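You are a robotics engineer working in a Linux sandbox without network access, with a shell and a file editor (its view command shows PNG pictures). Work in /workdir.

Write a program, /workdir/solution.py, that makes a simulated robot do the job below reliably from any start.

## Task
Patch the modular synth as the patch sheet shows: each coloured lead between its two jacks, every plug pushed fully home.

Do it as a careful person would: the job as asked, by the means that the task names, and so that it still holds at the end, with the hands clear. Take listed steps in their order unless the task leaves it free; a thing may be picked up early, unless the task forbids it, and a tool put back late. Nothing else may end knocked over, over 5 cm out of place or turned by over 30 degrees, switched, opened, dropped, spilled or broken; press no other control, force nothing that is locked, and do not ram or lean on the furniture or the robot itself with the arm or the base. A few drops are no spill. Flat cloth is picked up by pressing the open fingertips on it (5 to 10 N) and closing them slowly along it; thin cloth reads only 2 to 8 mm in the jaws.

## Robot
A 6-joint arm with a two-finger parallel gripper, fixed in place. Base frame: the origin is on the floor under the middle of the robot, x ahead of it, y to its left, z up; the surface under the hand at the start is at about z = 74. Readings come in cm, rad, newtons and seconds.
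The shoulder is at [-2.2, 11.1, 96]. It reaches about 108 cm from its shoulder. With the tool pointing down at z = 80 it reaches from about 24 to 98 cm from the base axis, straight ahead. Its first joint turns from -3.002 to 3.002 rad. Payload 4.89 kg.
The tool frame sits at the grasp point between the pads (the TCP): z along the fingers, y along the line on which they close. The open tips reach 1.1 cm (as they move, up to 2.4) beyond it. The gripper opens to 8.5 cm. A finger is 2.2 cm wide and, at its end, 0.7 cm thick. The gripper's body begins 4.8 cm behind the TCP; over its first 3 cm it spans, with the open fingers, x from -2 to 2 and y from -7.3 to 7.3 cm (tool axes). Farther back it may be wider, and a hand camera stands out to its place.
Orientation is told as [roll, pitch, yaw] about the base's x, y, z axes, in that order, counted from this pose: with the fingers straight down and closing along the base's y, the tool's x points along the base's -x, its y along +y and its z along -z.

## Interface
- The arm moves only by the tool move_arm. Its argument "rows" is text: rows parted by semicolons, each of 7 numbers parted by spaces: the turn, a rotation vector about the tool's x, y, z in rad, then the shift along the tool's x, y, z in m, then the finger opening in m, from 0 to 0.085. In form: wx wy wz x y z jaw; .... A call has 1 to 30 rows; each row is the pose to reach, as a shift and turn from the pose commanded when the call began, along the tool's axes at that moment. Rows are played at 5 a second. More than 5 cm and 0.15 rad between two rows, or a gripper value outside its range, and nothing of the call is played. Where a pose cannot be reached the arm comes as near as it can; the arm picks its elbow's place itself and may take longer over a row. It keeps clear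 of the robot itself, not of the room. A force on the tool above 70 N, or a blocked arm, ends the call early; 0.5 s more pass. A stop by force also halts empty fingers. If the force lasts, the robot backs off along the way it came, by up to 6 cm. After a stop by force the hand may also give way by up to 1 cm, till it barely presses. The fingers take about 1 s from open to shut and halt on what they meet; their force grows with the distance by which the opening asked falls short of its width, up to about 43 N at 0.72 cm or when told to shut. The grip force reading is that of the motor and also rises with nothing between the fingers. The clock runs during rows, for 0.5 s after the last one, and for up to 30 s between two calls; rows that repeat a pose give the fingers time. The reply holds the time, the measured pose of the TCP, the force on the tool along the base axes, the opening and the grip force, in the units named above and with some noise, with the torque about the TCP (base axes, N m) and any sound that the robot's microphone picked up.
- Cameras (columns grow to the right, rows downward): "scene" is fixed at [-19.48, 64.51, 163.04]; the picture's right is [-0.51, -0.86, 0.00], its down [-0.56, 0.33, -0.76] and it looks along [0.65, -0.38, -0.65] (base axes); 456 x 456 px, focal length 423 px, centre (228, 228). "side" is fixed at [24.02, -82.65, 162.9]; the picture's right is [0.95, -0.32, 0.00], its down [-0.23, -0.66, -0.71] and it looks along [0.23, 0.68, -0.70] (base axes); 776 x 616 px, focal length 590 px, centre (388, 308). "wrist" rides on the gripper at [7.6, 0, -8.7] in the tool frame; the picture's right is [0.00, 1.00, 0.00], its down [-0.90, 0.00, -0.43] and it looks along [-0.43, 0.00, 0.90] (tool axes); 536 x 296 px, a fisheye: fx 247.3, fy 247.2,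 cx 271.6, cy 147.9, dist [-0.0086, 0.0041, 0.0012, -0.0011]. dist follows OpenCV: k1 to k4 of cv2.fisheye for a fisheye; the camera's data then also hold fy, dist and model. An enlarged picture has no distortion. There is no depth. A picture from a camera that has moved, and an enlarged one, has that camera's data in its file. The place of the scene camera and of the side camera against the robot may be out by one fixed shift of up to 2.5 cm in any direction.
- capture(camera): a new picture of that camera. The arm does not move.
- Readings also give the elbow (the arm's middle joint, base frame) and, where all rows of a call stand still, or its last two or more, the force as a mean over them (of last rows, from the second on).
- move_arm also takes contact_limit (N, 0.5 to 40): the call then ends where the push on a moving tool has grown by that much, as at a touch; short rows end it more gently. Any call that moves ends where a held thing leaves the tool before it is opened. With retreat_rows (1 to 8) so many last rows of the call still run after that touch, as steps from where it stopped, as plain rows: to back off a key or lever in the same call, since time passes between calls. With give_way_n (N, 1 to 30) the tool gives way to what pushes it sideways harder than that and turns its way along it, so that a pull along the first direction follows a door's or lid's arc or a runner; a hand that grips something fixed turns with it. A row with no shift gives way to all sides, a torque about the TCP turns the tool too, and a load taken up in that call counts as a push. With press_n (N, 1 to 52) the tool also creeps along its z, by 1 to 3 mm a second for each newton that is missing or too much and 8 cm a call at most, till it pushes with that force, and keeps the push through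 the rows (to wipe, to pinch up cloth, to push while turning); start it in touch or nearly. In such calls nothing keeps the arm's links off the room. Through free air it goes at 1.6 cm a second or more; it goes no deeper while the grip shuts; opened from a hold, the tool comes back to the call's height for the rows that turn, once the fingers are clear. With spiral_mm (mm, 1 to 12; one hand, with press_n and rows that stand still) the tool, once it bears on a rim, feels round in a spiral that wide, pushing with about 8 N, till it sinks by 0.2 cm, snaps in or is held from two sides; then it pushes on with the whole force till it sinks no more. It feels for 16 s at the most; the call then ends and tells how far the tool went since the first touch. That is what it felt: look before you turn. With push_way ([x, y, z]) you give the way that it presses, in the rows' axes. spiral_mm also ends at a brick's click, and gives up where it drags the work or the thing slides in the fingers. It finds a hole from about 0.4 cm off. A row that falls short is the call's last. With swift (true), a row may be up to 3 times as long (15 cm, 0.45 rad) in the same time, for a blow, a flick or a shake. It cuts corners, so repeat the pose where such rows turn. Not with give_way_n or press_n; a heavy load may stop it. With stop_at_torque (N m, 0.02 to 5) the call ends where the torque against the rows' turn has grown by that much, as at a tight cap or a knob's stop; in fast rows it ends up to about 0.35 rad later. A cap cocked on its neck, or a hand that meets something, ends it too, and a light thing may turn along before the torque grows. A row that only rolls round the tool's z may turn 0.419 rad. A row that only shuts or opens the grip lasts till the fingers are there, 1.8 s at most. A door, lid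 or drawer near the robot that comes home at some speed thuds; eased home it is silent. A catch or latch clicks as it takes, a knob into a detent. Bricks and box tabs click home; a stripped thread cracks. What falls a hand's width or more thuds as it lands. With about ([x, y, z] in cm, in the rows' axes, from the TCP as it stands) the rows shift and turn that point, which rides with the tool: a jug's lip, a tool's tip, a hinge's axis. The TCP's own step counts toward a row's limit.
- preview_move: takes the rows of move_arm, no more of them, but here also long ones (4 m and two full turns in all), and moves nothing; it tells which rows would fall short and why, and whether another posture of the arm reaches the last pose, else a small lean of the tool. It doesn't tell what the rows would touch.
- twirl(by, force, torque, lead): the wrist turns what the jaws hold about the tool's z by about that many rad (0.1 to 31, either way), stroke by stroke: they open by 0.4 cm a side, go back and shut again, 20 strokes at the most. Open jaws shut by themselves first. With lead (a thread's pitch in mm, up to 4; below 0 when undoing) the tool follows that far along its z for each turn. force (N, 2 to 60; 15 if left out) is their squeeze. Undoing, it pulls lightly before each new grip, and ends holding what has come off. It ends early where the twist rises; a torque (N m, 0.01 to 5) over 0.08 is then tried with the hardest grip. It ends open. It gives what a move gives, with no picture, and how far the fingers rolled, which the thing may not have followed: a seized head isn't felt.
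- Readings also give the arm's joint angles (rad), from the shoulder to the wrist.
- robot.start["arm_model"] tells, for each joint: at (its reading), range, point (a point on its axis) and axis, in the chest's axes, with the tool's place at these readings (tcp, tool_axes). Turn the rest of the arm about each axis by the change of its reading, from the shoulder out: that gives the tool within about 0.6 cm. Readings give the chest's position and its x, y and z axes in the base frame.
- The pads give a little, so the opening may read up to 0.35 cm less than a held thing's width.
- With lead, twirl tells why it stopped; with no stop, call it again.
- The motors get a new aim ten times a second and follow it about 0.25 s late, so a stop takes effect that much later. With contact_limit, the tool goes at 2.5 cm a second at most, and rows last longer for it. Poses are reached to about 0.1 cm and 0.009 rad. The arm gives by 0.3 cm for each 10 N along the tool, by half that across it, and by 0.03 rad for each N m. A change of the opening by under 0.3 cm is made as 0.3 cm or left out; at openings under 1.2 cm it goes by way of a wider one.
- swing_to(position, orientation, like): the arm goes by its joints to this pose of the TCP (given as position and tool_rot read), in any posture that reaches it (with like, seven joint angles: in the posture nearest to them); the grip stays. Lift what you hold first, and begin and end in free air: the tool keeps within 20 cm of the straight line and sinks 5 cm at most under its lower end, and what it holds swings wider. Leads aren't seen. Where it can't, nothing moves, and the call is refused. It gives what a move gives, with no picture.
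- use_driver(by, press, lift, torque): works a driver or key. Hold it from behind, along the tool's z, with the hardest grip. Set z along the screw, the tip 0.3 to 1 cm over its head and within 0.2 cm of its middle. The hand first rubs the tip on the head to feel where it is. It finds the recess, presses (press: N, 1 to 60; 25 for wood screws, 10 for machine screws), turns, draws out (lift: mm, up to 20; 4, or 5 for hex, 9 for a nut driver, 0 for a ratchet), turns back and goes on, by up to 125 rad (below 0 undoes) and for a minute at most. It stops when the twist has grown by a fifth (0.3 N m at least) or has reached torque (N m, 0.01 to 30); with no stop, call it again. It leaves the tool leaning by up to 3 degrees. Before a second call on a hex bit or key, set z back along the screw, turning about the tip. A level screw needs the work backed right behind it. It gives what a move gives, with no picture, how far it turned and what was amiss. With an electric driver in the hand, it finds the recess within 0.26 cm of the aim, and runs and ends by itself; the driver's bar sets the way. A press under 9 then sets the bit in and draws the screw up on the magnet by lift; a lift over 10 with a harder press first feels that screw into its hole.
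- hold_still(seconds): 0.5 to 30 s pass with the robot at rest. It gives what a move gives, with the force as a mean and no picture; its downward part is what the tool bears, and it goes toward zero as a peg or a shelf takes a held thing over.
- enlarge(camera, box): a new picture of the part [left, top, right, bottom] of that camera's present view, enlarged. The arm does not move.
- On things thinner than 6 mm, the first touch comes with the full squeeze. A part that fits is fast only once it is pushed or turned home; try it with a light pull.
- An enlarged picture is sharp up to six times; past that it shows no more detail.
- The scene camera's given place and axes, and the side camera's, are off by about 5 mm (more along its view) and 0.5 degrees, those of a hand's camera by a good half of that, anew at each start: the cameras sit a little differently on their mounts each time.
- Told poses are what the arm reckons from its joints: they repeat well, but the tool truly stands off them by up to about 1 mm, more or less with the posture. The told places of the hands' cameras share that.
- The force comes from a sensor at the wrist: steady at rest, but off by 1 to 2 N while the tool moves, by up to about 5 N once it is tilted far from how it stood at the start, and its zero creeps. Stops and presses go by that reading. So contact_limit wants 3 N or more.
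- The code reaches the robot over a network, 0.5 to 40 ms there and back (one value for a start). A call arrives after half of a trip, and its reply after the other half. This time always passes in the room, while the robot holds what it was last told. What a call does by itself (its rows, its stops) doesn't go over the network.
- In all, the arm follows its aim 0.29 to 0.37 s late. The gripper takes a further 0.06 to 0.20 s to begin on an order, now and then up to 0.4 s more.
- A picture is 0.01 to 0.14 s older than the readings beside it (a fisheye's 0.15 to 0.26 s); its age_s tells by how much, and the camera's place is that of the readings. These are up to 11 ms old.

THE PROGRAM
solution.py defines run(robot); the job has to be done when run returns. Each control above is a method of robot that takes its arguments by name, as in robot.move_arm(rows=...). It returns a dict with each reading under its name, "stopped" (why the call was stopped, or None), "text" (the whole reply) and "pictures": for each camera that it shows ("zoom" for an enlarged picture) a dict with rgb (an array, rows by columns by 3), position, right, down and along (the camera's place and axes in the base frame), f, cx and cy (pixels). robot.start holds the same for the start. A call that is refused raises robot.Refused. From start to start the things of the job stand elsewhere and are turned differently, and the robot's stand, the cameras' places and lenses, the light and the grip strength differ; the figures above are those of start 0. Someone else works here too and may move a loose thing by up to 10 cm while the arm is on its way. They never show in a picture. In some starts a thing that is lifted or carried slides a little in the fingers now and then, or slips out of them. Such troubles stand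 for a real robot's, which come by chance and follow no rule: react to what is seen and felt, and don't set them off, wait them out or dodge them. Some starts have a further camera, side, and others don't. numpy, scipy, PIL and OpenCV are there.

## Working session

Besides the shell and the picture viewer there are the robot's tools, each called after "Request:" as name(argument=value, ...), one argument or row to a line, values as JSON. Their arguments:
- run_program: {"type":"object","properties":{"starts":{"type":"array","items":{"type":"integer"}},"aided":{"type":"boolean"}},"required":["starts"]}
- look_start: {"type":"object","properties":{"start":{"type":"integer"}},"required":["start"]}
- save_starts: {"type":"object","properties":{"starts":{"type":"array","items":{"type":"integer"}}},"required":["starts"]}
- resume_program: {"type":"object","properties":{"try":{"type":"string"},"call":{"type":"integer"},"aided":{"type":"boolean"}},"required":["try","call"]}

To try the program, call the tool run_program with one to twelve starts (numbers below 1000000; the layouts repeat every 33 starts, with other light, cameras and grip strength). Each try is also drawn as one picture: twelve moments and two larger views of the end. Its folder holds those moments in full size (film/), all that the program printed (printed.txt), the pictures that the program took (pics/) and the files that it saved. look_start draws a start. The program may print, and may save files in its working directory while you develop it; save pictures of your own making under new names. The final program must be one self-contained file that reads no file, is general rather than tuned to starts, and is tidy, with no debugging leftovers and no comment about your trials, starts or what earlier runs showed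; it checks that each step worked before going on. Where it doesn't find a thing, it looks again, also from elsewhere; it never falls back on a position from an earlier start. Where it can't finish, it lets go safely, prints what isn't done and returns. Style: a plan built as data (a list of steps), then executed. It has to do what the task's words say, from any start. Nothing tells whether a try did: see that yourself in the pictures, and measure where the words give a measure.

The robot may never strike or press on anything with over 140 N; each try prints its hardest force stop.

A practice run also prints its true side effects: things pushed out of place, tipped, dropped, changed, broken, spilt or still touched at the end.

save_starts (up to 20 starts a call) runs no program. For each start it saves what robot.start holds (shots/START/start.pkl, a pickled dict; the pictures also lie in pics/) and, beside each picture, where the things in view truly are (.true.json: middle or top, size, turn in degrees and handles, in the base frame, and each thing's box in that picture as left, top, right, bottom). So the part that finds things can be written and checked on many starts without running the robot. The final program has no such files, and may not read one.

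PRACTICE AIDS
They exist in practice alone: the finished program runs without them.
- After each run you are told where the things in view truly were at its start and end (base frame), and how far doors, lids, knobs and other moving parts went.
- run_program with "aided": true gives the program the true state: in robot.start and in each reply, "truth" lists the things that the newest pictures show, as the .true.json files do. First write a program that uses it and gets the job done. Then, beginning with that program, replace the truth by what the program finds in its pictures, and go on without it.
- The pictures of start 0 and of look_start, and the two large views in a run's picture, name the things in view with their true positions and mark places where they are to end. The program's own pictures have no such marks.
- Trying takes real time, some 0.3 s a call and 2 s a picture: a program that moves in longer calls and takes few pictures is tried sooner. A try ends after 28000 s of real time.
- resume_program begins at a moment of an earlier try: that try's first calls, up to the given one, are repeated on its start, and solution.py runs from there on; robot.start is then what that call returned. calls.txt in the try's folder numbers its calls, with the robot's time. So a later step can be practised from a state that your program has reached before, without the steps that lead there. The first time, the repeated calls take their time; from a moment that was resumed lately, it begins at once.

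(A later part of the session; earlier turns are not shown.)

```bash
cd /workdir && sed -n 400,800p solution.py
```

```text
def spot_plugs(view, colour, centre, size, height):
    """(score, plug) for each plug of that colour lying level at about that height, best first."""
    step = 0.08
    points = grid([centre[0] - size / 2, centre[1] - size / 2, height], [1, 0, 0], [0, 1, 0], size, size, step)
    plan = plan_view(view, colour, points)
    share, around = cv2.blur(plan[..., 0], (13, 13)), cv2.blur(plan[..., 0], (41, 41))
    cells = np.argwhere((share > 0.15) & (around < 0.65))[:, ::-1]
    if len(cells) == 0:
        return []
    cells = cells[np.argsort(-share[cells[:, 1], cells[:, 0]])[:20000]].astype(np.float32)

    def read(alongs, asides, yaw):
        """The mean of the colour, and of the edges that run along the heading, at those places on a plug."""
        places = np.add.outer(alongs, 1j * np.array(asides)).ravel() * np.exp(1j * yaw) / step
        probes = cells[:, None] + np.column_stack([places.real, places.imag]).astype(np.float32)
        level, *edge = cv2.reduce(cv2.remap(plan, probes, None, cv2.INTER_LINEAR), 1, cv2.REDUCE_AVG)[:, 0].T
        return level, -edge[0] * np.cos(2 * yaw) - edge[1] * np.sin(2 * yaw)

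    yaws = np.radians(np.arange(0, 360, 5))
    barrel, pin = np.linspace(-1.0, 1.0, 5), [1.7, 2.0, 2.3]
    scores = []
    for yaw in yaws:
        edges = [read(barrel, [BARREL_RADIUS], yaw)[1], read(barrel, [-BARREL_RADIUS], yaw)[1],
                 read([-1.7, -1.9, -2.1], [-0.33, 0.33], yaw)[1], read(pin, [-0.16, 0.16], yaw)[1],
                 -read([1.3, 1.4], [-0.3, 0.3], yaw)[1]]
        shape = 0.7 * np.mean(edges, 0) + 0.3 * np.min(edges[:2], 0)
        flanks = [read(barrel, [aside], yaw)[0] for aside in (-0.3, 0.3)]
        neck = read([-1.6, -2.0, -2.4, -2.8], [0], yaw)[0]
        outside = np.max([read(np.subtract(pin, 0.1), [-0.3, 0, 0.3], yaw)[0],
                          *[read(np.linspace(-2.4, 1, 5), [aside], yaw)[0] for aside in (-0.72, 0.72)]], 0)
        tinted = np.clip(np.minimum(np.mean(flanks, 0), 0.25 + 2 * neck) - outside, 0, 1)
        solid = np.clip(np.min([*flanks, neck], 0) - outside, 0, 1)
        scores.append(0.7 * shape * np.sqrt(tinted) + 0.3 * solid)
    best, best_yaw = np.max(scores, 0), yaws[np.argmax(scores, 0)]
    places, found = points[0, 0] + step * np.pad(cells, ((0, 0), (0, 1))), []
    while best.max() > 0.1 and len(found) < 6:
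        index = best.argmax()
        axis = heading(best_yaw[index])
        found.append((best[index], Plug(places[index] + axis * BARREL_LENGTH / 2, axis)))
        best[np.linalg.norm(places - places[index], axis=1) < 0.9] = 0
    return found


def outline(plug, eye):
    """Points on the plug's outline as seen from the eye, and the outward direction at each."""
    sight = unit(plug.middle - eye)
    side = unit(np.cross(plug.axis, sight))
    ahead = unit(np.cross(sight, side))
    barrel = np.linspace(-0.25, 0.25 - BARREL_LENGTH, 8)
    sleeve = np.linspace(0.35, 0.85, 3)
    along = np.concatenate([barrel, -BARREL_LENGTH - sleeve * SLEEVE_LENGTH])
    radii = np.concatenate([np.full(8, BARREL_RADIUS), np.interp(sleeve, [0, 1], SLEEVE_RADII)])
    points = [plug.at(along) + sign * radii[:, None] * side for sign in (1, -1)]
    normals = [np.tile(sign * side, (len(along), 1)) for sign in (1, -1)]
    bulge = np.cross(side, plug.axis)
    bulge *= np.sign(bulge @ ahead)
    across = np.array([-0.7, -0.6, -0.5, 0.5, 0.6, 0.7])[:, None]
    points.append(plug.face + BARREL_RADIUS * (across * side + np.sqrt(1 - across ** 2) * bulge))
    normals.append(np.tile(ahead, (len(across), 1)))
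    return np.vstack(points), np.vstack(normals)


def edge_offsets(view, evidence, points, normals, reach):
    """How far out along each normal there is a sharp edge, best one that the colour ends at, and how clear it is."""
    step = 0.015
    offsets = np.arange(-reach - 0.2, reach + 0.2, step)
    probes = points[:, None] + offsets[None, :, None] * normals[:, None]
    tints = view.sample(probes)[0] @ CONTRASTS

    def slope(profile, blur):
        return ndimage.gaussian_filter1d(profile, blur / step, axis=1, order=1) * blur / step * np.sqrt(2 * np.pi)

    fine, coarse = (np.linalg.norm(slope(tints, blur), axis=2) for blur in (0.035, 0.1))
    sharp = np.maximum(fine - 0.35 * coarse, 0)
    ending = np.maximum(-slope(view.sample(probes, evidence)[0], 0.06), 0)
    strength = sharp / (sharp + 15) * (0.4 + ending) * (np.abs(offsets) <= reach)
    peak = (strength * (1 - 0.3 * np.abs(offsets) / reach)).argmax(1)
    weight = (sharp * (np.abs(offsets - offsets[peak, None]) < 0.08)) ** 3
    return (weight * offsets).sum(1) / (weight.sum(1) + 1e-12), strength.max(1)


def fit_plug(views, colour, plug, reaches=(0.3, 0.2, 0.15, 0.12)):
    """Fit the plug's outline to several views; gives the plug and, for each view, the share of it that matched."""
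    maps = [colour_map(view, colour) for view in views]
    for reach in reaches:
        side = unit(np.cross(UP, plug.axis))
        lift = np.cross(plug.axis, side)
        edges = []
        for view, evidence in zip(views, maps):
            points, normals = outline(plug, view.position)
            offsets, clarity = edge_offsets(view, evidence, points, normals, reach)
            rays = unit(points + offsets[:, None] * normals - view.position)
            edges.append((view.position, rays, normals, clarity > 0.1))

        def moved(x):
            axis = unit(plug.axis + x[3] * side + x[4] * lift)
            return Plug(plug.middle + x[:3] + axis * BARREL_LENGTH / 2, axis)

        def misses(x):
            parts = []
            for eye, rays, normals, clear in edges:
                points = outline(moved(x), eye)[0] - eye
                parts.append(((points - rays * (points * rays).sum(1)[:, None]) * normals).sum(1) * clear)
            return np.array(parts)

        change = least_squares(lambda x: np.append(misses(x), x * [0.02, 0.02, 0.02, 0.05, 0.05]), np.zeros(5),
                               loss="cauchy", f_scale=reach / 5).x
        matched = (np.abs(misses(change)) < 0.06) & [edge[3] for edge in edges]
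        plug = moved(change)
    return plug, matched.mean(1)


def plug_contrast(view, evidence, plug):
    """How clearly the view shows the plug's outline just there."""
    return np.sqrt(edge_offsets(view, evidence, *outline(plug, view.position), 0.03)[1]).mean()


def has_colour(views, plug, colour):
    """Whether much of the plug is of that colour, and less of it of any other."""
    shades = []
    for view in views:
        points, normals = outline(plug, view.position)
        shades.append(view.sample(np.stack([points - depth * normals for depth in (0.12, 0.25, 0.4)]))[0])
    shades = tuple(np.reshape(shades, (-1, 3)).T // COLOUR_STEP)
    shares = {name: colour_tables()[name][shades].mean() for name in COLOURS}
    return shares[colour] >= max(0.12, *shares.values())


def place_plugs(views, colour, centre, size):
    """The plugs of that colour, lying at about the centre's height, that a pair of views agrees on; best first."""
    maps = [colour_map(view, colour) for view in views]

    def clearest(index, faces, axis):
        trials = [Plug(face, axis) for face in faces]
        return max(trials, key=lambda trial: plug_contrast(views[index], maps[index], trial))

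    guesses = [(score, first, guess) for first, view in enumerate(views)
               for score, guess in spot_plugs(view, colour, centre, size, centre[2])[:4] if score > 0.17]
    fits = []
    for _, first, guess in sorted(guesses, key=lambda entry: -entry[0])[:6]:
        eye, side = views[first].position, np.cross(UP, guess.axis)
        guess = clearest(first, [guess.face + aside * side for aside in np.arange(-0.3, 0.31, 0.05)], guess.axis)
        sight, heights = guess.face - eye, centre[2] + np.arange(-1.4, 4, 0.1)
        guess = clearest(first - 1, [eye + sight * (z - eye[2]) / sight[2] for z in heights], guess.axis)
        fits.append(fit_plug(views, colour, guess))
    plugs = []
    for plug, matches in sorted(fits, key=lambda fit: -fit[1].mean()):
        new = all(np.linalg.norm(plug.middle - other.middle) > 0.9 and np.linalg.norm(
            np.cross(plug.middle - other.middle, other.axis)) > 0.6 for other in plugs)
        if matches.mean() > 0.86 and new and plug.middle[2] > TABLE_Z and has_colour(views, plug, colour):
            plugs.append(plug)
    return plugs


def jack_gap(views, colour, jack, inward):
    """How far the plug of that colour in the jack stands out from the panel; None if there is none."""
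    fits = []
    for out in (0.06, 0.35, 0.65, 1.0):
        plug, matches = fit_plug(views, colour, Plug(jack - out * inward, inward), (0.2, 0.13, 0.1))
        gap = (jack - plug.face) @ inward
        if np.linalg.norm(plug.face + gap * inward - jack) < 0.5 and matches.mean() > 0.8:
            fits.append((matches.mean() - 0.15 * (gap < -0.08), gap, plug))
    _, gap, plug = max(fits, key=lambda fit: fit[0], default=(0, None, None))
    return gap if fits and has_colour(views, plug, colour) else None


def plug_ends(view, colour, plug):
    """Where along its supposed axis a view from behind shows the barrel's face and the sleeve's end, or None."""
    step, ahead = 0.02, 1.4
    side = unit(np.cross(plug.axis, plug.middle - view.position))
    top = np.cross(plug.axis, side)
    evidence = colour_map(view, colour)
    along = ahead - np.arange(0, 6.6, step)
    body, _ = view.sample(grid(plug.at(ahead) - 0.6 * side, side, -plug.axis, 1.2, 6.6, step), evidence)
    crest, _ = view.sample(grid(plug.at(ahead) + BARREL_RADIUS * top - 0.1 * side, side, -plug.axis, 0.2, 6.6, step),
                           evidence)
    window = np.concatenate([np.ones(8), [0], -np.ones(8)]) / 8
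    begins = np.convolve(crest.mean(1), window, "same") * (along > -1.2)
    widths = (body > 0.5).sum(1) * step
    narrows = -np.convolve(widths, window, "same") * (np.abs(widths - CABLE_RADIUS - SLEEVE_RADII[1]) < 0.1)
    face = along[begins.argmax()]
    narrows *= np.abs(along - face + BARREL_LENGTH + SLEEVE_LENGTH) < 0.7
    narrows[-10:] = 0
    if begins.max() < 0.25:
        return None
    return plug.at(face) + BARREL_RADIUS * top, plug.at(along[narrows.argmax()]) if narrows.max() > 0.06 else None


def lead_points(views, colour, centre, half):
    """Points in space where all the views show the lead of that colour (or any lead)."""
    maps = [colour_map(view, colour) for view in views]
    found = []
    for z in np.arange(TABLE_Z + 0.1, SYNTH_TOP_Z + 2, 0.2):
        points = grid([centre[0] - half, centre[1] - half, z], [1, 0, 0], [0, 1, 0], 2 * half, 2 * half, 0.15)
        levels = [np.multiply(*view.sample(points, evidence)) for view, evidence in zip(views, maps)]
        found.append(points[np.min(levels, 0) > 0.5])
    return np.vstack(found)


def cable_pieces(points):
    """(middle, heading) of the straight and level pieces of a cable, from points on it."""
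    tree, pieces = cKDTree(points), []
    for seed in points[np.unique(np.round(points / 0.7), axis=0, return_index=True)[1]]:
        near = points[tree.query_ball_point(seed, 1.5)]
        if len(near) >= 20:
            spread, directions = np.linalg.eigh(np.cov(near.T))
            way = directions[:, 2]
            aside = np.std(near @ unit(np.cross(UP, way) + 1e-9))
            if spread[2] > 0.45 and aside < 0.17 and np.std(near[:, 2]) < 0.55 and abs(way[2]) < 0.45:
                pieces.append((near.mean(0), bearing(way)))
    return pieces


def read_patches(view, right):
    """{colour: its two jacks} from the sheet's row of coloured dots, or None; `right` is the sheet's right."""
    rgb = cv2.GaussianBlur(view.rgb.astype(np.float32), (0, 0), 1.0) + 1
    xx, yy, xy = (ndimage.gaussian_filter(np.ptp(rgb, axis=-1), 3.0, order) for order in ((0, 2), (2, 0), (1, 1)))
    roundness = -(xx + yy) / 2 - np.hypot((xx - yy) / 2, xy)
    dots = np.argwhere((roundness > 0.3) & (roundness == ndimage.maximum_filter(roundness, 11)))
    dots = dots[np.argsort(-roundness[tuple(dots.T)])[:120]]
    wanted = np.repeat(unit(list(COLOURS.values())), 2, axis=0)
    for row, jacks in jack_rows(dots[:, ::-1] * np.sign(view.axes[:, 0] @ right), 3.0):
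        if len(row) >= len(wanted):
            tints = unit(rgb[tuple(dots[row].T)])
            pairs = np.sort(linear_sum_assignment(cdist(wanted, tints, "sqeuclidean"))[1].reshape(-1, 2))
            alike = all(cdist(*tints[pairs.T]).argmin(1) == np.arange(len(pairs)))
            if alike and np.ptp(tints[pairs], axis=-1).min() > 0.08:
                return {colour: jacks[pair].tolist() for colour, pair in zip(COLOURS, pairs)}
    return None


CAMERA_PLACE = np.array([7.65, 0.0, -8.7])
CAMERA_LOOK = np.array([-0.43, 0.0, 0.903])
SHOULDER = np.array([6.0, 0.0, 96.0])
WRIST_LINKS = (13.3, 10.0, 24.2)
LONGEST_STRETCH, WRIST_RANGE = 80.6, 2.93
OPEN = 8.5


class Trouble(Exception):
    """A step did not work out."""


def stretch(position, axes):
    """How far the wrist stands from the shoulder, in the arm's plane, with the tool at that pose."""
    wrist = position - WRIST_LINKS[2] * axes[:, 2] - SHOULDER
    aside = heading(bearing(wrist) - np.arcsin(min(WRIST_LINKS[0] / np.hypot(*wrist[:2]), 1)) + np.pi / 2)
    return np.linalg.norm(wrist - WRIST_LINKS[1] * unit(np.cross(axes[:, 2], aside)) - WRIST_LINKS[0] * aside)


def reaching_axes(position, yaw, lean):
    """The tool's axes, tipped away from the robot as far as it takes to reach the position."""
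    hinge = unit(np.cross(position - SHOULDER, UP))
    for tilt in np.radians(np.arange(0, 61, 1)):
        axes = Rotation.from_rotvec(tilt * hinge).as_matrix() @ tool_axes(yaw, lean)
        if stretch(position, axes) <= LONGEST_STRETCH:
            break
    return axes


def wrist_turn(position, yaw):
    """How far the hand is turned away from the arm's own direction."""
    offset = position - SHOULDER
    return wrap(yaw - bearing(offset) + np.arcsin(min(WRIST_LINKS[0] / np.hypot(*offset[:2]), 1)))


class Hand:
    """Moves the gripper by position, heading and lean, and looks through its camera."""

    def __init__(self, robot):
        self.robot = robot
        self.mount, self.cast = np.zeros(6), np.ones(3)
        self.jaw = OPEN
        self.note(robot.start)
        self.yaw, self.lean = bearing(self.axes[:, 1]) - np.pi / 2, 0.0
        self.first_pose = self.position, self.axes

    def note(self, reply):
        self.reply = reply
        self.position = np.array(reply["position"], float)
        self.axes = Rotation.from_euler("xyz", reply["tool_rot"]).as_matrix() @ TOOL_DOWN
        self.force = np.array(reply.get("mean force", reply["wrist_force"]), float)
        self.width = reply["grip_width"]
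        return reply["stopped"]

    def send(self, rows, **options):
        """Play (turn, shift) rows given in the tool's axes; tells why the arm stopped early, if it did."""
        text = "; ".join(" ".join(f"{value:.6f}" for value in (*turn, *np.divide(shift, 100), self.jaw / 100))
                         for turn, shift in rows)
        return self.note(self.robot.move_arm(rows=text, **{name: value for name, value in options.items() if value}))

    def route(self, goals, step, turn):
        """Poses along straight legs through the goals, turning the way that the wrist's range allows."""
        corners = [np.array([*self.position, wrist_turn(self.position, self.yaw), self.lean])]
        corners += [np.array([*position, wrist_turn(position, yaw), lean]) for position, yaw, lean in goals]
        poses = []
        for start, end in zip(corners, corners[1:]):
            change = end - start
            count = int(np.ceil(max(np.linalg.norm(change[:3]) / step, np.hypot(*change[3:]) / turn, 0.1)))
            for between in np.linspace(start, end, count + 1)[1:]:
                poses.append((between[:3], between[3] - wrist_turn(between[:3], 0.0), between[4]))
        return poses

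    def through(self, goals, step=4.0, turn=0.11, settle=2, **options):
        """Go through (position, yaw, lean) goals; tells why the arm stopped early, if it did."""
        poses = self.route(goals, step, turn)
        poses += poses[-1:] * settle
        while poses:
            rows, last = [], Rotation.identity()
            while poses and len(rows) < 30:
                position, yaw, lean = poses[0]
                wanted = Rotation.from_matrix(self.axes.T @ reaching_axes(position, yaw, lean))
                change = (last.inv() * wanted).as_rotvec()
                part = min(1.0, 0.14 / (np.linalg.norm(change) + 1e-9))
                last = last * Rotation.from_rotvec(part * change)
                rows.append((last.as_rotvec(), (position - self.position) @ self.axes))
                if part == 1.0:
                    poses.pop(0)
            stopped = self.send(rows, **options)
            self.yaw, self.lean = yaw, lean
            if not stopped and np.linalg.norm(self.position - position) > 0.9:
                stopped = "the arm fell short"
            if stopped:
                self.yaw = bearing(self.axes[:, 1]) - np.pi / 2
                self.lean = np.arcsin(np.clip(-self.axes[2, 0], -1, 1))
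                return stopped
        return None

    def go(self, position, yaw=None, lean=None, **options):
        """Go to one pose, swerving outward where the arm would meet the robot's own body."""
        goal = position, self.yaw if yaw is None else yaw, self.lean if lean is None else lean
        stopped = self.through([goal], **options)
        for _ in range(3):
            if stopped and "robot's body" in self.reply["text"]:
                detour = self.position + 10 * heading(bearing(self.position - SHOULDER))
                stopped = self.through([(detour, self.yaw, self.lean), goal], **options)
        return stopped

    def nudge(self, shift, rows=1, **options):
        """Shift the aim, whatever the arm has given under load, and let the force settle."""
        parts = [*np.arange(1, rows + 1) / rows, 1, 1]
        return self.send([(np.zeros(3), part * np.asarray(shift) @ self.axes) for part in parts], **options)

    def twist(self, shift, pivot, angle):
        """Shift the aim while rolling to and fro about the line along the tool's x through the pivot."""
        swings = [0.5, 1, 1, 0.3, -0.4, -1, -1, -0.3, 0.4, 1, 1, 0.3, -0.4, -1, -1, -0.5, 0, 0, 0]
        rows = []
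        for index, swing in enumerate(swings):
            roll = Rotation.from_rotvec([swing * angle, 0, 0])
            rows.append((roll.as_rotvec(), pivot - roll.apply(pivot) + min((index + 3) / 14, 1) * shift @ self.axes))
        return self.send(rows)

    def set_jaw(self, opening):
        self.jaw = opening
        return self.nudge(np.zeros(3))

    def aim_camera(self, target, distance, yaw, lean):
        """The pose from which the camera looks straight at the target."""
        axes = tool_axes(yaw, lean)
        return target - axes @ (CAMERA_PLACE + distance * CAMERA_LOOK), yaw, lean

    def look(self):
        return View(self.robot.capture(camera="wrist")["pictures"]["wrist"], self.mount)

    def zoom(self, points):
        """An enlarged picture that holds the points."""
        lens = View(self.robot.start["pictures"]["wrist"], self.mount)
        position, axes = self.first_pose
        pixels = lens.project(position + (np.asarray(points) - self.position) @ self.axes @ axes.T)
        size = lens.rgb.shape[1::-1]
        low = np.clip(pixels.min(0), 0, np.subtract(size, 30))
        high = np.clip(pixels.max(0), low + 30, size)
        box = [int(round(value)) for value in (*low, *high)]
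        picture = self.robot.enlarge(camera="wrist", box=box)["pictures"]["zoom"]
        return View(without_cast(picture, self.cast), self.mount)


FINGERTIP, FINGER_HALF_WIDTH = 2.39, 1.1
GRIP_BEHIND_FACE, GRIP_BELOW_TCP = 1.55, 2.0
APPROACH_JAW, RELEASE_JAW = 2.2, 1.6
HOVER_Z, LOW_HANG_Z, HIGH_HANG_Z = 98.0, 118.0, 127.0
BENCH_SPOTS = (-46, 0, 46)
LANE_LENGTH, EASY_REACH = 24.0, 88.0
HOME_GAP = 0.045
SNAG_FORCE, EASY_PUSH, FIRM_PUSH = 8.0, 8.5, 11.5
TWIST = np.radians(12)
SLANTS = np.radians([0, 5, 10, 12.5, 15, -5, -10, -15, 17.5, 20, 22.5, 25])
PROBES = [(0, 0), (0.2, 0), (-0.2, 0), (0.05, -0.18), (0.05, 0.18), (0.42, 0), (-0.42, 0)]
STEADY, CROWDED, ATTEMPTS = 4, 100, 6

# Corners of the nearly shut gripper and of its camera, in the tool's axes.
GRIPPER = np.array([(x, sign * y, z) for sign in (-1, 0, 1) for xs, y, zs in [
    ((-1.3, 1.3), 2.0, (2.4, 0.0)), ((-2.0, 2.0), 4.2, (-2.5,)), ((-2.0, 2.0), 7.0, (-5.0, -9.0)),
    ((-4.5, 4.5), 3.5, (-8.0, -14.0)), ((7.0, 10.5), 2.5, (-6.0, -11.0))] for x in xs for z in zs])

Grasp = namedtuple("Grasp", "position yaw lean")


class Crowded(Trouble):
    """Another lead is in the way, and had better be patched first."""
```

```bash
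cd /workdir && sed -n 800,1130p solution.py
```

```text
def square(centre, half):
    return [centre + [a, b, 0] for a in (-half, half) for b in (-half, half)]


def at_height(position, z):
    return np.array([position[0], position[1], z])


def grasp_at(point, yaw, lean, rise, below):
    """The pose that has the point between the pads, with the fingers' lowest corner that far below it."""
    slant = lean - rise
    depth = FINGERTIP - (below - FINGER_HALF_WIDTH * abs(np.sin(slant))) / np.cos(slant)
    return Grasp(point - depth * tool_axes(yaw, lean)[:, 2], yaw, lean)


def plug_grasp(plug, slant):
    return grasp_at(plug.at(-GRIP_BEHIND_FACE), plug.yaw, plug.rise + slant, plug.rise, 0.39)


class Patcher:
    """Finds the synth and the leads, and plugs them in."""

    def __init__(self, robot):
        self.robot, self.hand = robot, Hand(robot)
        self.panel = self.lettering = None
        self.patches = {}
        self.places = {}
        self.gaps = {}
        self.presses = Counter()
        self.inspected, self.postponed = set(), set()
        self.grip = None
        self.aim = 0.0

    # Looking

    def rise(self, height=HOVER_Z):
        if self.hand.position[2] < height - 0.5:
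            self.hand.go(at_height(self.hand.position, height))

    def look_from(self, pose, points):
        """An enlarged picture of the points from that pose, reached from above with open fingers."""
        self.rise(min(pose[0][2], HOVER_Z))
        self.hand.jaw = OPEN
        self.hand.go(*pose, settle=STEADY)
        return self.hand.zoom(points)

    def look_down(self, target, half, yaw, height, shifts):
        """Enlarged pictures of the target from above, one for each sideways shift of the camera."""
        views = []
        for shift in sorted(shifts, key=lambda shift: -shift @ (self.hand.position - target)):
            eye = at_height(target, max(target[2] + height, 102.0)) + shift - 0.22 * height * heading(yaw)
            views.append(self.look_from((eye - tool_axes(yaw) @ CAMERA_PLACE, yaw, 0.0), square(target, half)))
        return views

    def find_synth(self):
        hand = self.hand
        views = [View(picture) for name, picture in self.robot.start["pictures"].items() if name != "wrist"]
        self.rise(HIGH_HANG_Z)
        likeliest = np.clip(bearing(synth_candidates(views, 1)[0].middle - SHOULDER), -0.85, 0.85)
        for way, count in ((likeliest, 1), (0.0, 2), (0.8, 3), (-0.8, 4)):
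            hand.go(at_height(SHOULDER + 44 * heading(way), HIGH_HANG_Z), way, 0.25)
            picture = hand.look().picture
            views.append(View(picture | {"rgb": picture["rgb"][:int(picture["cy"] + 0.14 * picture["f"])]}))
            for guess in synth_candidates(views, count):
                for distance, lean in ((36, 0.52), (42, 0.62)):
                    view = self.look_from(hand.aim_camera(guess.middle, distance, guess.yaw, lean),
                                          [guess.point(right, 0, up) for right in (-28, 0, 28) for up in (-6, 6)])
                    panel = find_jack_row(view, guess)
                    if panel and self.measure_panel(view, panel):
                        return
        raise Trouble("the synth was not found")

    def measure_panel(self, view, panel):
        """Fix the jacks' places, and the hand camera's mounting with them, from views all round."""
        hand = self.hand
        sightings = [sight_jacks(view, panel, 0.5)]
        for right, distance, turn, lean in [(-14, 22, 0, 30), (0, 22, 0, 30), (14, 22, 0, 30), (12, 20, -45, 15),
                                            (14, 17, 0, 0), (0, 17, 0, 0), (-14, 17, 0, 0), (-12, 20, 45, 15)]:
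            hand.go(*hand.aim_camera(panel.point(right, 0), distance, panel.yaw + np.radians(turn), np.radians(lean)),
                    settle=STEADY)
            view = hand.zoom([panel.point(right + aside, 0, up) for aside in (-8.5, 8.5) for up in (-1, 2)])
            sightings.append(sight_jacks(view, panel, 1.2))
            if len(sightings[-1][1]) < 2 and len(sightings) <= 4:
                return False
            panel = fit_panel(sightings, panel)[0]
        panel, mount, miss = fit_panel(sightings, panel, free_mount=True)
        for tolerance in (1.2, 0.5):
            sightings = [sight_jacks(View(picture, mount), panel, tolerance) for picture, _, _ in sightings]
            panel, mount, miss = fit_panel(sightings, panel, free_mount=True)
        if miss > 0.05 or sum(len(jacks) >= 2 for _, jacks, _ in sightings) < 7:
            return False
        self.panel, hand.mount = panel, mount
        hand.cast = colour_cast(View(sightings[0][0], mount), panel)
        self.lettering = PanelPrint([View(picture, mount) for picture, _, _ in sightings[1:4]], panel)
        return True

    def follow_panel(self, views):
        """Bring the panel's pose up to date; tells whether the views showed it."""
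        trials = (Panel(self.panel.point(0, out), self.panel.yaw) for out in (0.0, -0.7, 0.7))
        panel = next(filter(None, (self.lettering.follow(views, trial) for trial in trials)), None)
        self.panel = panel or self.panel
        return panel is not None

    def find_panel_again(self):
        last = self.panel
        for distance, right in ((34, 0), (40, -8), (40, 8)):
            view = self.look_from(self.hand.aim_camera(last.point(right, 0), distance, last.yaw, 0.5),
                                  [last.point(right + aside, 0, up) for aside in (-28, 0, 28) for up in (-6, 6)])
            panel = self.lettering.search(view, last)
            if panel:
                self.panel = panel
                return
        raise Trouble("the synth is not where it was")

    def read_sheet(self):
        panel = self.panel
        for right, up, out in ((0, 28, 0), (-10, 26, 0), (10, 26, 0), (0, 24, 10), (-20, 30, 5), (20, 30, 5)):
            for aside in (0, -12, 12):
                view = self.look_from((panel.point(right, out, up), panel.yaw, np.radians(42)),
                                      [panel.point(aside + across, -35, z) for across in (-25, 25) for z in (-5, 20)])
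                self.patches = read_patches(view, panel.right) or {}
                if len(self.patches) == len(COLOURS):
                    return
        raise Trouble("the patch sheet could not be read")

    def bench_guesses(self, right, out, turn, colours, detailed=False):
        """(score, colour, plug) for what may be loose plugs round that place on the bench, best first."""
        panel = self.panel
        centre, yaw = at_height(panel.point(right, out), BOARD_Z), panel.yaw + turn
        pose = self.hand.aim_camera(centre + 4 * heading(yaw), 46, yaw, -0.15)
        guesses = []
        for middle, half in [(corner, 14) for corner in square(centre, 12)] if detailed else [(centre, 24)]:
            view = self.look_from(pose, square(middle, half))
            guesses += [(score, colour, plug) for colour in colours
                        for score, plug in spot_plugs(view, colour, middle, 2.6 * half, BOARD_Z)
                        if self.on_bench(view, colour, plug) and has_colour([view], plug, colour)]
        return sorted(guesses, key=lambda guess: -guess[0])

    def on_bench(self, view, colour, plug):
        """Whether the view shows the bench at the plug's place, and not the synth or a plug in one of its jacks."""
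        right, out, up = self.panel.local(np.linspace(plug.middle, view.position, 80)).T
        hidden = (np.abs(right) < 22.5) & (out > -TOP_DEPTH - 0.5) & (out < 0.3) & (up < JACK_BELOW_TOP)
        for jack in self.patches[colour]:
            if self.gaps.get(jack) is not None:
                hidden |= np.linalg.norm([right - self.panel.offset(jack), out - 1.5, up], axis=0) < 1.8
        return abs(right[0]) < 80 and -30 < out[0] < 21 and not hidden.any()

    def survey(self):
        """Note roughly where each lead's plugs lie."""
        scores = dict.fromkeys(self.patches, 0.0)
        looks = [(False, right) for right in BENCH_SPOTS] + [(True, right) for right in reversed(BENCH_SPOTS)]
        for detailed, right in looks:
            unsure = [colour for colour in scores if scores[colour] < 0.35 or not detailed]
            for score, colour, plug in self.bench_guesses(right, 0, 0.0, unsure, detailed) if unsure else []:
                if score > scores[colour]:
                    scores[colour], self.places[colour] = score, self.panel.local(plug.middle)[:2]

    def close_look(self, colour, guess):
        """The plugs of that colour near the guess, and the pair of views that shows them."""
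        turn = np.clip(wrist_turn(guess.middle, guess.yaw), -2.6, 2.6)
        yaw = turn - wrist_turn(guess.middle, 0.0)
        across = unit(np.cross(UP, guess.axis))
        views = self.look_down(guess.middle, 7, yaw, 29, [6 * across, -6 * across])
        plugs = place_plugs(views, colour, guess.middle, 16)
        return plugs, views

    def find_plugs(self, colour, search):
        """Look for a lead's loose plugs where it was last seen, then from other sides, then at the places to search."""
        last = [self.places[colour]] if colour in self.places else []
        looks = [(place, turn, detailed) for places, turn, detailed in [
            (last, 0.0, False), (last, 0.0, True), (search, 0.0, False), (last, 1.2, True), (last, -1.2, True),
            (search, 0.0, True)] for place in places]
        for (right, out), turn, detailed in looks:
            guesses = self.bench_guesses(np.clip(right, -52, 52), np.clip(out, -6, 6), turn, [colour], detailed)
            tried = []
            for score, _, guess in guesses:
                new = all(np.linalg.norm(guess.middle - other) > 5 for other in tried)
                if new and score > 0.17 and len(tried) < (3 if detailed else 2):
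                    tried.append(guess.middle)
                    plugs, views = self.close_look(colour, guess)
                    if plugs:
                        self.places[colour] = self.panel.local(plugs[0].middle)[:2]
                        return plugs, views
        return [], []

    def inspect(self, jack):
        """Measure how far from home the plugs in and around that jack are; None stands for an empty jack."""
        if jack in self.inspected:
            return
        for again in (False, True):
            middle = np.clip(jack, 1, JACKS - 2)
            views = self.look_down(self.panel.jack(middle, 1.0), 7, self.panel.yaw, 20,
                                   [4 * self.panel.right, -4 * self.panel.right])
            if self.follow_panel(views):
                break
            if again:
                raise Trouble("the panel's lettering does not show")
            self.find_panel_again()
        for colour, ends in self.patches.items():
            for end in ends:
                if abs(end - middle) <= 1:
                    self.gaps[end] = jack_gap(views, colour, self.panel.jack(end), self.panel.inward)
                    self.inspected.add(end)

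    # Taking hold

    def possible(self, grasp):
        """Whether the arm reaches the grasp with the gripper clear of the synth and of the plugs in it."""
        axes = tool_axes(grasp.yaw, grasp.lean)
        corners = grasp.position + GRIPPER @ axes.T
        right, out, _ = self.panel.local(corners).T
        front = np.where(corners[:, 2] < self.panel.middle[2] + 2, 4.5, 0.7)
        hits = (np.abs(right) < 23) & (out > -TOP_DEPTH - 1.5) & (out < front) & (corners[:, 2] < SYNTH_TOP_Z - 0.1)
        hits |= (GRIPPER[:, 2] < 0) & (corners[:, 2] < BOARD_Z + 1.2)
        return (not hits.any() and abs(wrist_turn(grasp.position, grasp.yaw)) < WRIST_RANGE
                and stretch(grasp.position + 0.5 * UP, axes) < LONGEST_STRETCH)

    def crowding(self, grasp, leads, radius):
        """How many points of leads lie where the fingers come down."""
        x, y, z = ((leads - grasp.position) @ tool_axes(grasp.yaw, grasp.lean)).T
        beside = (np.abs(y) > radius + 0.3) & (np.abs(y) < APPROACH_JAW / 2 + 0.8)
        return np.sum(beside & (np.abs(x) < FINGER_HALF_WIDTH) & (z < FINGERTIP) & (z > -4))

    def choose_plug(self, plugs, views, crowded_too):
        """The plug that is easiest to take, the fingers' slant to it and whether leads lie close by; or None."""
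        options = []
        for plug in plugs:
            slants = [slant for slant in SLANTS if self.possible(plug_grasp(plug, slant))]
            if slants:
                grasp = plug_grasp(plug, slants[0])
                crowding = self.crowding(grasp, lead_points(views, None, plug.middle, 3), BARREL_RADIUS)
                if crowded_too or crowding < CROWDED:
                    cost = abs(slants[0]) + crowding / 100 + np.linalg.norm(grasp.position - SHOULDER) / 1000
                    options.append((cost, plug, slants[0], crowding >= CROWDED))
        return min(options, key=lambda option: option[0])[1:] if options else None

    def come_over(self, grasp, height, jaw=APPROACH_JAW):
        """Bring the narrowed fingers straight down to that height over the grasp."""
        self.rise()
        self.hand.jaw = jaw
        self.inspected.clear()
        position, yaw, lean = grasp
        if (self.hand.go(at_height(position, max(HOVER_Z, position[2] + height)), yaw, lean, step=3.0, settle=1)
                or self.hand.go(position + height * UP, yaw, lean, step=3.0, settle=STEADY)):
            raise Trouble("the hand met something on its way down")

    def feel_down(self, grasp, spare, lift):
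        """Lower the fingers to the grasp, or to just above what they meet first; gives how far short they stopped."""
        hand = self.hand
        position, yaw, lean = grasp
        if hand.go(position + 0.9 * UP, yaw, lean, step=1.0, contact_limit=6):
            raise Trouble("something is under the fingers")
        hand.go(position - spare * UP, yaw, lean, step=0.15, contact_limit=4)
        short = hand.position[2] - position[2]
        hand.go(position + max(short + lift, -spare / 2) * UP, yaw, lean)
        return short

    def take(self, colour, views, plug, slant, crowded):
        """Make sure from close above that the plug still lies there, and take it by its barrel."""
        self.come_over(plug_grasp(plug, slant), 6.0)
        view = self.hand.zoom(square(plug.middle, 3))
        here, matches = fit_plug([view], colour, plug)
        if matches[0] < 0.6 or not has_colour([view], here, colour):
            raise Trouble(f"the {colour} plug is no longer where it was seen")
        seen, _ = fit_plug([*views, view], colour, plug)
        if self.feel_down(plug_grasp(seen, slant), 0.3, 0.13) > 0.15 and crowded:
            raise Crowded(f"a cable beside the {colour} plug is in the fingers' way")
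        self.grip_plug(seen)

    def grip_plug(self, plug):
        """Shut the fingers on the plug and note where it sits in the tool's axes."""
        hand = self.hand
        hand.set_jaw(0.0)
        self.grip = Plug((plug.face - hand.position) @ hand.axes * [1, 0, 1], plug.axis @ hand.axes * [1, 0, 1])
        if not self.holds_plug():
            raise Trouble("the fingers did not close on a plug")

    def holds_plug(self):
        return abs(self.hand.width - 2 * BARREL_RADIUS) < 0.15

    def carry(self, goals, **options):
        stopped = self.hand.through(goals, **options)
        if stopped or not self.holds_plug():
            raise Trouble(stopped or "the plug has slipped")

    def rake(self, plug):
        """Draw a plug that lies out of reach nearer, with the fingertips set down beyond it."""
        hand = self.hand
        yaw = -2.8 - wrist_turn(plug.middle, 0.0)
        beyond = 0.5 + (0.9 + abs(np.cos(yaw - plug.yaw))) / max(abs(np.sin(yaw - plug.yaw)), 0.4)
        corner = plug.at(-BARREL_LENGTH) - beyond * heading(yaw) - BARREL_RADIUS * UP
        for lean in -np.radians(np.arange(0, 55, 2)):
            position = corner - tool_axes(yaw, lean) @ [-FINGER_HALF_WIDTH, 0, FINGERTIP]
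            if stretch(position + 3 * UP, tool_axes(yaw, lean)) < LONGEST_STRETCH:
                break
        self.come_over(Grasp(position, yaw, lean), 3.0, 0.6)
        touched = hand.go(position - 0.4 * UP, yaw, lean, step=0.3, contact_limit=4)
        if hand.position[2] < position[2] + 0.5:
            position = at_height(position, hand.position[2] + (0.2 if touched else 0.6))
        else:
            position = hand.position
        distance = np.linalg.norm((corner - SHOULDER)[:2]) - EASY_REACH
        hand.through([(position + along * heading(yaw), yaw, lean) for along in (0, distance)],
                     step=1.0, contact_limit=10)
        hand.go(hand.position - 1.5 * heading(yaw) + 2 * UP, yaw, lean)

    def haul(self, colour, side):
        """Draw a lead by its cable onto the free end of the board, where its plugs can be taken."""
        hand, panel = self.hand, self.panel
        right, out = self.places[colour]
        centre = at_height(panel.point(right, out), BOARD_Z + 1)
        centre += 7 * unit(at_height(SHOULDER, centre[2]) - centre)
        yaw = bearing(centre - SHOULDER)
        views = self.look_down(centre, 19, yaw, 40, [8 * heading(yaw + turn) for turn in (1.0, -1.0, np.pi)])
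        leads = lead_points(views, None, centre, 22)
        options = []
        for middle, way in cable_pieces(lead_points(views, colour, centre, 22)):
            for yaw, lean in itertools.product((way, way + np.pi), np.radians([0, 10, 20, 30, 40])):
                grasp = grasp_at(middle, yaw, lean, 0.0, CABLE_RADIUS)
                if panel.local(middle)[1] < 19 and self.possible(grasp):
                    from_plug = np.linalg.norm(panel.local(middle)[:2] - (right, out))
                    cost = 3 * lean + self.crowding(grasp, leads, CABLE_RADIUS) / 10 - min(from_plug, 14) / 14
                    options.append((cost + abs(wrist_turn(middle, yaw)) / 10, grasp))
        if not options:
            raise Trouble(f"the {colour} lead cannot be reached")
        _, grasp = min(options, key=lambda option: option[0])
        self.come_over(grasp, 5.0)
        self.feel_down(grasp, 0.7, 0.05)
        hand.set_jaw(0.0)
```

```bash
cd /workdir && sed -n 1130,1440p solution.py
```

```text
        hand.set_jaw(0.0)
        if not 0.1 < hand.width < 1.1:
            raise Trouble("the fingers did not close on the cable")
        start = panel.local(hand.position)
        if abs(start[0]) > 32:
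            side = np.sign(start[0])
            path = [(hand.position + 4 * UP, grasp.yaw, grasp.lean)]
        else:
            path = [(at_height(hand.position, HIGH_HANG_Z), grasp.yaw, 0.0),
                    (at_height(panel.point(side * 40, -8), HIGH_HANG_Z), grasp.yaw, 0.0),
                    (at_height(panel.point(side * 40, -8), 105), grasp.yaw, 0.0)]
        rest = at_height(panel.point(side * 31, 10), BOARD_Z + FINGERTIP + 1)
        stopped = hand.through(path + [(rest + 4 * UP, grasp.yaw, 0.0), (rest, grasp.yaw, 0.0)], step=2.0)
        self.places[colour] = (side * 38, 0)
        if stopped:
            raise Trouble(stopped)
        hand.set_jaw(APPROACH_JAW)

    def let_go(self, colour, jack):
        """Lay down beside the synth whatever the fingers hold, and lift the hand clear."""
        hand, panel = self.hand, self.panel
        holding = hand.jaw == 0 and hand.width > 0.1
        right, out, up = panel.local(hand.position)
        if holding and abs(right) < 23 and out < 6 and abs(up) < 6:
            holding = not hand.nudge(-2.5 * panel.inward, rows=16, contact_limit=6)
        if holding and hand.position[2] > BOARD_Z + 4:
            side = np.sign(right if abs(right) > 23 else panel.offset(jack))
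            self.places[colour] = (side * 29, 6)
            rest = at_height(panel.point(*self.places[colour]), BOARD_Z + FINGERTIP)
            height = panel.middle[2] + 9
            hand.through([(at_height(hand.position, max(height, hand.position[2] - 10)), hand.yaw, hand.lean),
                          (at_height(rest, height), panel.yaw, 0.0), (rest + 3 * UP, panel.yaw, 0.0)],
                         contact_limit=SNAG_FORCE)
            hand.go(at_height(hand.position, rest[2]), step=0.5, contact_limit=5)
        if hand.jaw < RELEASE_JAW:
            hand.set_jaw(RELEASE_JAW)
        self.rise()

    # Carrying and plugging

    def jack_place(self, jack, out, up=0.0, aside=0.0):
        """A point before the jack, corrected sideways by where the pins have felt the holes so far."""
        return self.panel.point(self.panel.offset(jack) + self.aim + aside, out, up)

    def jack_pose(self, jack, out, up=0.0, aside=0.0):
        """The hand's pose that has the held plug level, with its face that far out from the jack."""
        yaw, lean = self.panel.yaw, np.arcsin(self.grip.axis[2])
        return self.jack_place(jack, out, up, aside) - tool_axes(yaw, lean) @ self.grip.face, yaw, lean

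    def held_face(self):
        """Where the held plug's face is: right, out and up from the middle of the jack row."""
        return self.panel.local(self.hand.position + self.hand.axes @ self.grip.face)

    def lay_out(self, colour, jack, attempt):
        """Lift the whole lead clear, then trail its free plug out beside the synth on the way to the jack."""
        hand, panel = self.hand, self.panel
        side = np.sign(panel.offset(jack))
        right, out, _ = panel.local(hand.position)
        height = LOW_HANG_Z if side * right > 30 else HIGH_HANG_Z
        yaw = panel.yaw + side * np.pi / 4
        tangled = attempt > 0 or abs(right) < 30
        far, lane = panel.offset(jack) + side * LANE_LENGTH, (2.0, -1.0, 4.0)[attempt % 3]

        def over(right, out, z):
            return at_height(panel.point(right, out), z)

        self.carry([(hand.position + 6 * UP, hand.yaw, hand.lean),
                    (over(np.clip(right, -42, 42), np.clip(out, 0, 6), height), hand.yaw, 0.0)],
                   contact_limit=SNAG_FORCE if tangled else None)
        self.carry([(over(far, lane, height), yaw, 0.0)], step=3.0)
        self.places[colour] = (far, 6)
        self.carry([(over(far, lane, 114), yaw, 0.0), (over(far - side * 14, lane + 2, 104), yaw, 0.0),
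                    self.jack_pose(jack, 3.0, 7.0)], step=2.0)

    def bring(self, jack):
        """Carry a lead's second plug low over the row to its jack."""
        hand = self.hand
        pose = self.jack_pose(jack, 3.0, 7.0)
        clear = at_height(hand.position + 3 * unit(pose[0] - hand.position), max(pose[0][2], hand.position[2] + 3))
        self.carry([(hand.position + 3 * UP, hand.yaw, hand.lean), (clear, hand.yaw, hand.lean), pose],
                   contact_limit=SNAG_FORCE)

    def check_grip(self, colour):
        """See how the plug has shifted in the fingers."""
        hand, before = self.hand, self.grip
        view = hand.zoom([hand.position + hand.axes @ (before.at(along) + [0, aside, 0])
                          for along in (-5.2, 1.8) for aside in (-2, 2)])
        ends = plug_ends(view, colour, Plug(hand.position + hand.axes @ before.face, hand.axes @ before.axis))
        if ends is None:
            raise Trouble(f"the {colour} plug does not show between the fingers")
        eye = (view.position - hand.position) @ hand.axes
        rays = [unit((end - view.position) @ hand.axes) for end in ends if end is not None]

        def moved(x):
            axis = Rotation.from_rotvec([0, x[2], 0]).apply(before.axis)
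            return Plug(before.at(-GRIP_BEHIND_FACE) + [x[0], 0, x[1]] + GRIP_BEHIND_FACE * axis, axis)

        def misses(x):
            plug = moved(x)
            marks = [plug.face - BARREL_RADIUS * np.cross(plug.axis, [0, -1, 0]),
                     plug.at(-BARREL_LENGTH - SLEEVE_LENGTH - 0.04)]
            offsets = [np.cross(mark - eye, ray)[1] for mark, ray in zip(marks, rays)]
            return np.append(np.divide(offsets, 0.03), x / [0.15, 0.08, 0.04])

        change = least_squares(misses, np.zeros(3)).x
        self.grip = moved(change)
        if np.linalg.norm(change[:2]) > 0.8 or self.grip.face[0] > -FINGER_HALF_WIDTH + 0.4:
            raise Trouble(f"the {colour} plug has slid too far in the fingers")

    def push(self, zero, step, twisting=False):
        """One step into the jack, yielding to side loads; gives the gap left and the force against it."""
        hand, panel = self.hand, self.panel
        aside, _, lift = panel.local(panel.middle + hand.force - zero)
        shift = 0.008 * aside * panel.right + 0.014 * lift * UP + step * panel.inward
        stopped = hand.twist(shift, self.grip.face, TWIST) if twisting else hand.nudge(shift)
        if stopped or not self.holds_plug():
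            raise Trouble(stopped or "the plug has slipped")
        return self.held_face()[1], (zero - hand.force) @ panel.inward

    def insert(self, colour, jack):
        """From above the jack: find the hole with the pin, then press the plug home."""
        hand = self.hand
        right = self.panel.offset(jack)
        view = hand.zoom([self.panel.point(np.clip(right + aside, -22, 22), 0, up)
                          for aside in (-14, 14) for up in (0, 3)])
        if not self.follow_panel([view]):
            self.carry([self.jack_pose(jack, 6.0, 11.0)])
            if not self.follow_panel([hand.zoom([self.panel.point(right + aside, 0, 2) for aside in (-16, 16)])]):
                raise Trouble("the panel is not where it was")
            self.carry([self.jack_pose(jack, 3.0, 7.0)])
        self.check_grip(colour)
        self.carry([self.jack_pose(jack, 2.6, 3.0), self.jack_pose(jack, 2.3)], step=1.0, contact_limit=7)
        for up, aside in PROBES:
            self.carry([self.jack_pose(jack, 2.0, up, aside)], step=0.5)
            zero = hand.force
            gap, force = self.push(zero, 0.5)
            while gap > 0.65 and force < 7:
                gap, force = self.push(zero, 0.25)
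            if gap < 0.95:
                self.aim = np.clip((self.aim + self.held_face()[0] - right) / 2, -0.15, 0.15)
                hand.nudge(-0.02 * force * self.panel.inward)
                self.gaps[jack] = gap + 0.015 * force
                self.press(jack)
                return
            hand.nudge(-0.8 * self.panel.inward, rows=2)
        raise Trouble(f"the pin did not find jack {jack + 1}")

    def grip_in_jack(self, jack):
        """Take a fresh, square hold of the plug that sticks in the jack."""
        hand = self.hand
        plug = Plug(self.jack_place(jack, max(self.gaps[jack], 0.0)), self.panel.inward)
        grasp = Grasp(plug.at(-GRIP_BEHIND_FACE - 0.1) + (GRIP_BELOW_TCP - 0.1) * UP, self.panel.yaw, 0.0)
        if hand.jaw > 0:
            self.come_over(grasp, 4.0)
        hand.set_jaw(RELEASE_JAW)
        if hand.go(*grasp, step=1.0, turn=0.06, contact_limit=7):
            raise Trouble("something is under the fingers")
        zero = hand.force
        self.grip_plug(plug)
        return zero

    def press(self, jack):
        """Push the plug up against the panel, twisting it to and fro, as a bare push would shove the synth."""
        hand, panel = self.hand, self.panel
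        zero = self.grip_in_jack(jack)
        self.presses[jack] += 1
        gap, force = self.push(zero, 0.25)
        for _ in range(12):
            ahead = np.clip(gap + 0.05, 0.1, 0.25)
            gap, force = self.push(zero, np.clip(ahead + 0.025 * (EASY_PUSH - force), 0.05, 0.3), twisting=True)
            if gap < -0.17 or force > FIRM_PUSH + 20 * max(gap - 0.12, 0):
                break
        hand.nudge(-0.02 * force * panel.inward)
        hand.set_jaw(RELEASE_JAW)
        hand.go(hand.position + 5 * UP - 0.3 * panel.inward, step=2.0)

    def unplug(self, jack):
        """Twist the plug out of the jack and lift it above the row."""
        self.inspect(jack)
        if self.gaps[jack] is None:
            raise Trouble(f"jack {jack + 1} is empty again")
        zero = self.grip_in_jack(jack)
        gap, force = self.push(zero, -0.2)
        for _ in range(16):
            gap, force = self.push(zero, -np.clip(0.2 + 0.025 * (EASY_PUSH + force), 0.05, 0.35), twisting=True)
            if gap > PIN_LENGTH + 0.2 or force < -1.5 * FIRM_PUSH:
                break
        if gap < PIN_LENGTH or force < -5:
            raise Trouble(f"the plug sticks in jack {jack + 1}")
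        self.gaps[jack] = None
        self.carry([self.jack_pose(jack, 3.0), self.jack_pose(jack, 3.0, 3.0)], step=1.0, contact_limit=SNAG_FORCE)

    def fetch(self, colour, jack, mate, attempt):
        """Get a plug of the lead into the jack, or the lead into a better place for that."""
        half_done = self.gaps.get(mate) is not None
        search = [(self.panel.offset(mate), 6)] if half_done else [(right, 0) for right in BENCH_SPOTS]
        plugs, views = self.find_plugs(colour, search)
        choice = self.choose_plug(plugs, views, crowded_too=attempt % 2 == 0)
        nearest = min(plugs, key=lambda plug: np.linalg.norm(plug.middle - SHOULDER), default=None)
        if choice:
            self.take(colour, views, *choice)
            if half_done:
                self.bring(jack)
            else:
                self.lay_out(colour, jack, attempt)
            self.insert(colour, jack)
        elif nearest and np.linalg.norm((nearest.middle - SHOULDER)[:2]) > EASY_REACH + 2:
            self.rake(nearest)
        elif half_done:
            self.unplug(mate)
            self.lay_out(colour, mate, attempt + 1)
            self.insert(colour, mate)
        elif colour in self.places:
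            self.haul(colour, np.sign(self.panel.offset(jack)))
        else:
            raise Trouble(f"the {colour} lead was not found")

    def is_home(self, jack):
        """Whether the plug sits flush; after repeated presses a hairline is put down to the measurement."""
        gap = self.gaps.get(jack)
        return gap is not None and gap <= HOME_GAP * (2 if self.presses[jack] > 2 else 1)

    def connect(self, colour, jack, mate):
        """See to it that the jack holds a plug of that colour, fully home."""
        if self.gaps.get(jack) is not None:
            self.inspect(jack)
        for attempt in range(ATTEMPTS):
            if self.is_home(jack):
                return
            try:
                if self.gaps.get(jack) is None:
                    self.fetch(colour, jack, mate, attempt)
                else:
                    self.press(jack)
            except (Trouble, self.robot.Refused) as trouble:
                print(f"{colour} lead, jack {jack + 1}: {trouble}")
                half_done = self.gaps.get(mate) is not None
                self.let_go(colour, mate if half_done else jack)
                if isinstance(trouble, Crowded) and half_done and jack not in self.postponed:
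                    self.postponed.add(jack)
                    raise
            self.inspect(jack)
        if not self.is_home(jack):
            raise Trouble("no plug is home in it")

    def withdraw(self):
        self.rise(LOW_HANG_Z)
        self.hand.set_jaw(OPEN)


Step = namedtuple("Step", "name action arguments")


def lead_order(patcher):
    """(colour, outer jack, inner jack) for each lead, so that those which lie in the others' way come first."""
    def ends(colour):
        return sorted(patcher.patches[colour], key=lambda jack: -abs(patcher.panel.offset(jack)))

    def rank(colour):
        side = np.sign(patcher.panel.offset(ends(colour)[0]))
        others = [patcher.places[other] for other in waiting if other != colour and other in patcher.places]
        right, out = patcher.places.get(colour, (50, 0))
        in_front = abs(right) < 46 and out > 5
        in_its_lane = sum(20 < side * a < 46 and b > 5 for a, b in others)
        return in_its_lane, not in_front, -abs(right) if in_front else abs(right)

    waiting, order = list(patcher.patches), []
    while waiting:
        colour = min(waiting, key=rank)
        waiting.remove(colour)
        order.append((colour, *ends(colour)))
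    return order


def patching_plan(patcher):
    return [Step(f"{colour} plug home in jack {jack + 1} from the left", patcher.connect, (colour, jack, mate))
            for colour, outer, inner in lead_order(patcher) for jack, mate in ((outer, inner), (inner, outer))]


def execute(plan, patcher, stop_at_failure=False):
    """Carry out the steps; gives those that did not work out. A crowded step waits until the next lead is in."""
    waiting, failed = list(plan), []
    while waiting and not (failed and stop_at_failure):
        step = waiting.pop(0)
        try:
            step.action(*step.arguments)
        except Crowded:
            waiting.insert(2, step)
        except (Trouble, patcher.robot.Refused) as trouble:
            print(f"{step.name}: {trouble}")
            failed.append(step)
    return failed + waiting


def run(robot):
    patcher = Patcher(robot)
    preparation = [Step("find the synth", patcher.find_synth, ()), Step("read the patch sheet", patcher.read_sheet, ()),
                   Step("look over the leads", patcher.survey, ())]
    undone = execute(preparation, patcher, stop_at_failure=True)
    if not undone:
        plan = patching_plan(patcher)
        execute(plan, patcher)
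        for _ in range(3):
            patcher.inspected.clear()
            undone = execute(sorted(plan, key=lambda step: step.arguments[1]), patcher)
            if all(step.arguments[1] in patcher.inspected for step in plan):
                break
    undone += execute([Step("lift the hand clear", patcher.withdraw, ())], patcher)
    print("Not done: " + "; ".join(step.name for step in undone) if undone else "All plugs are home.")
```

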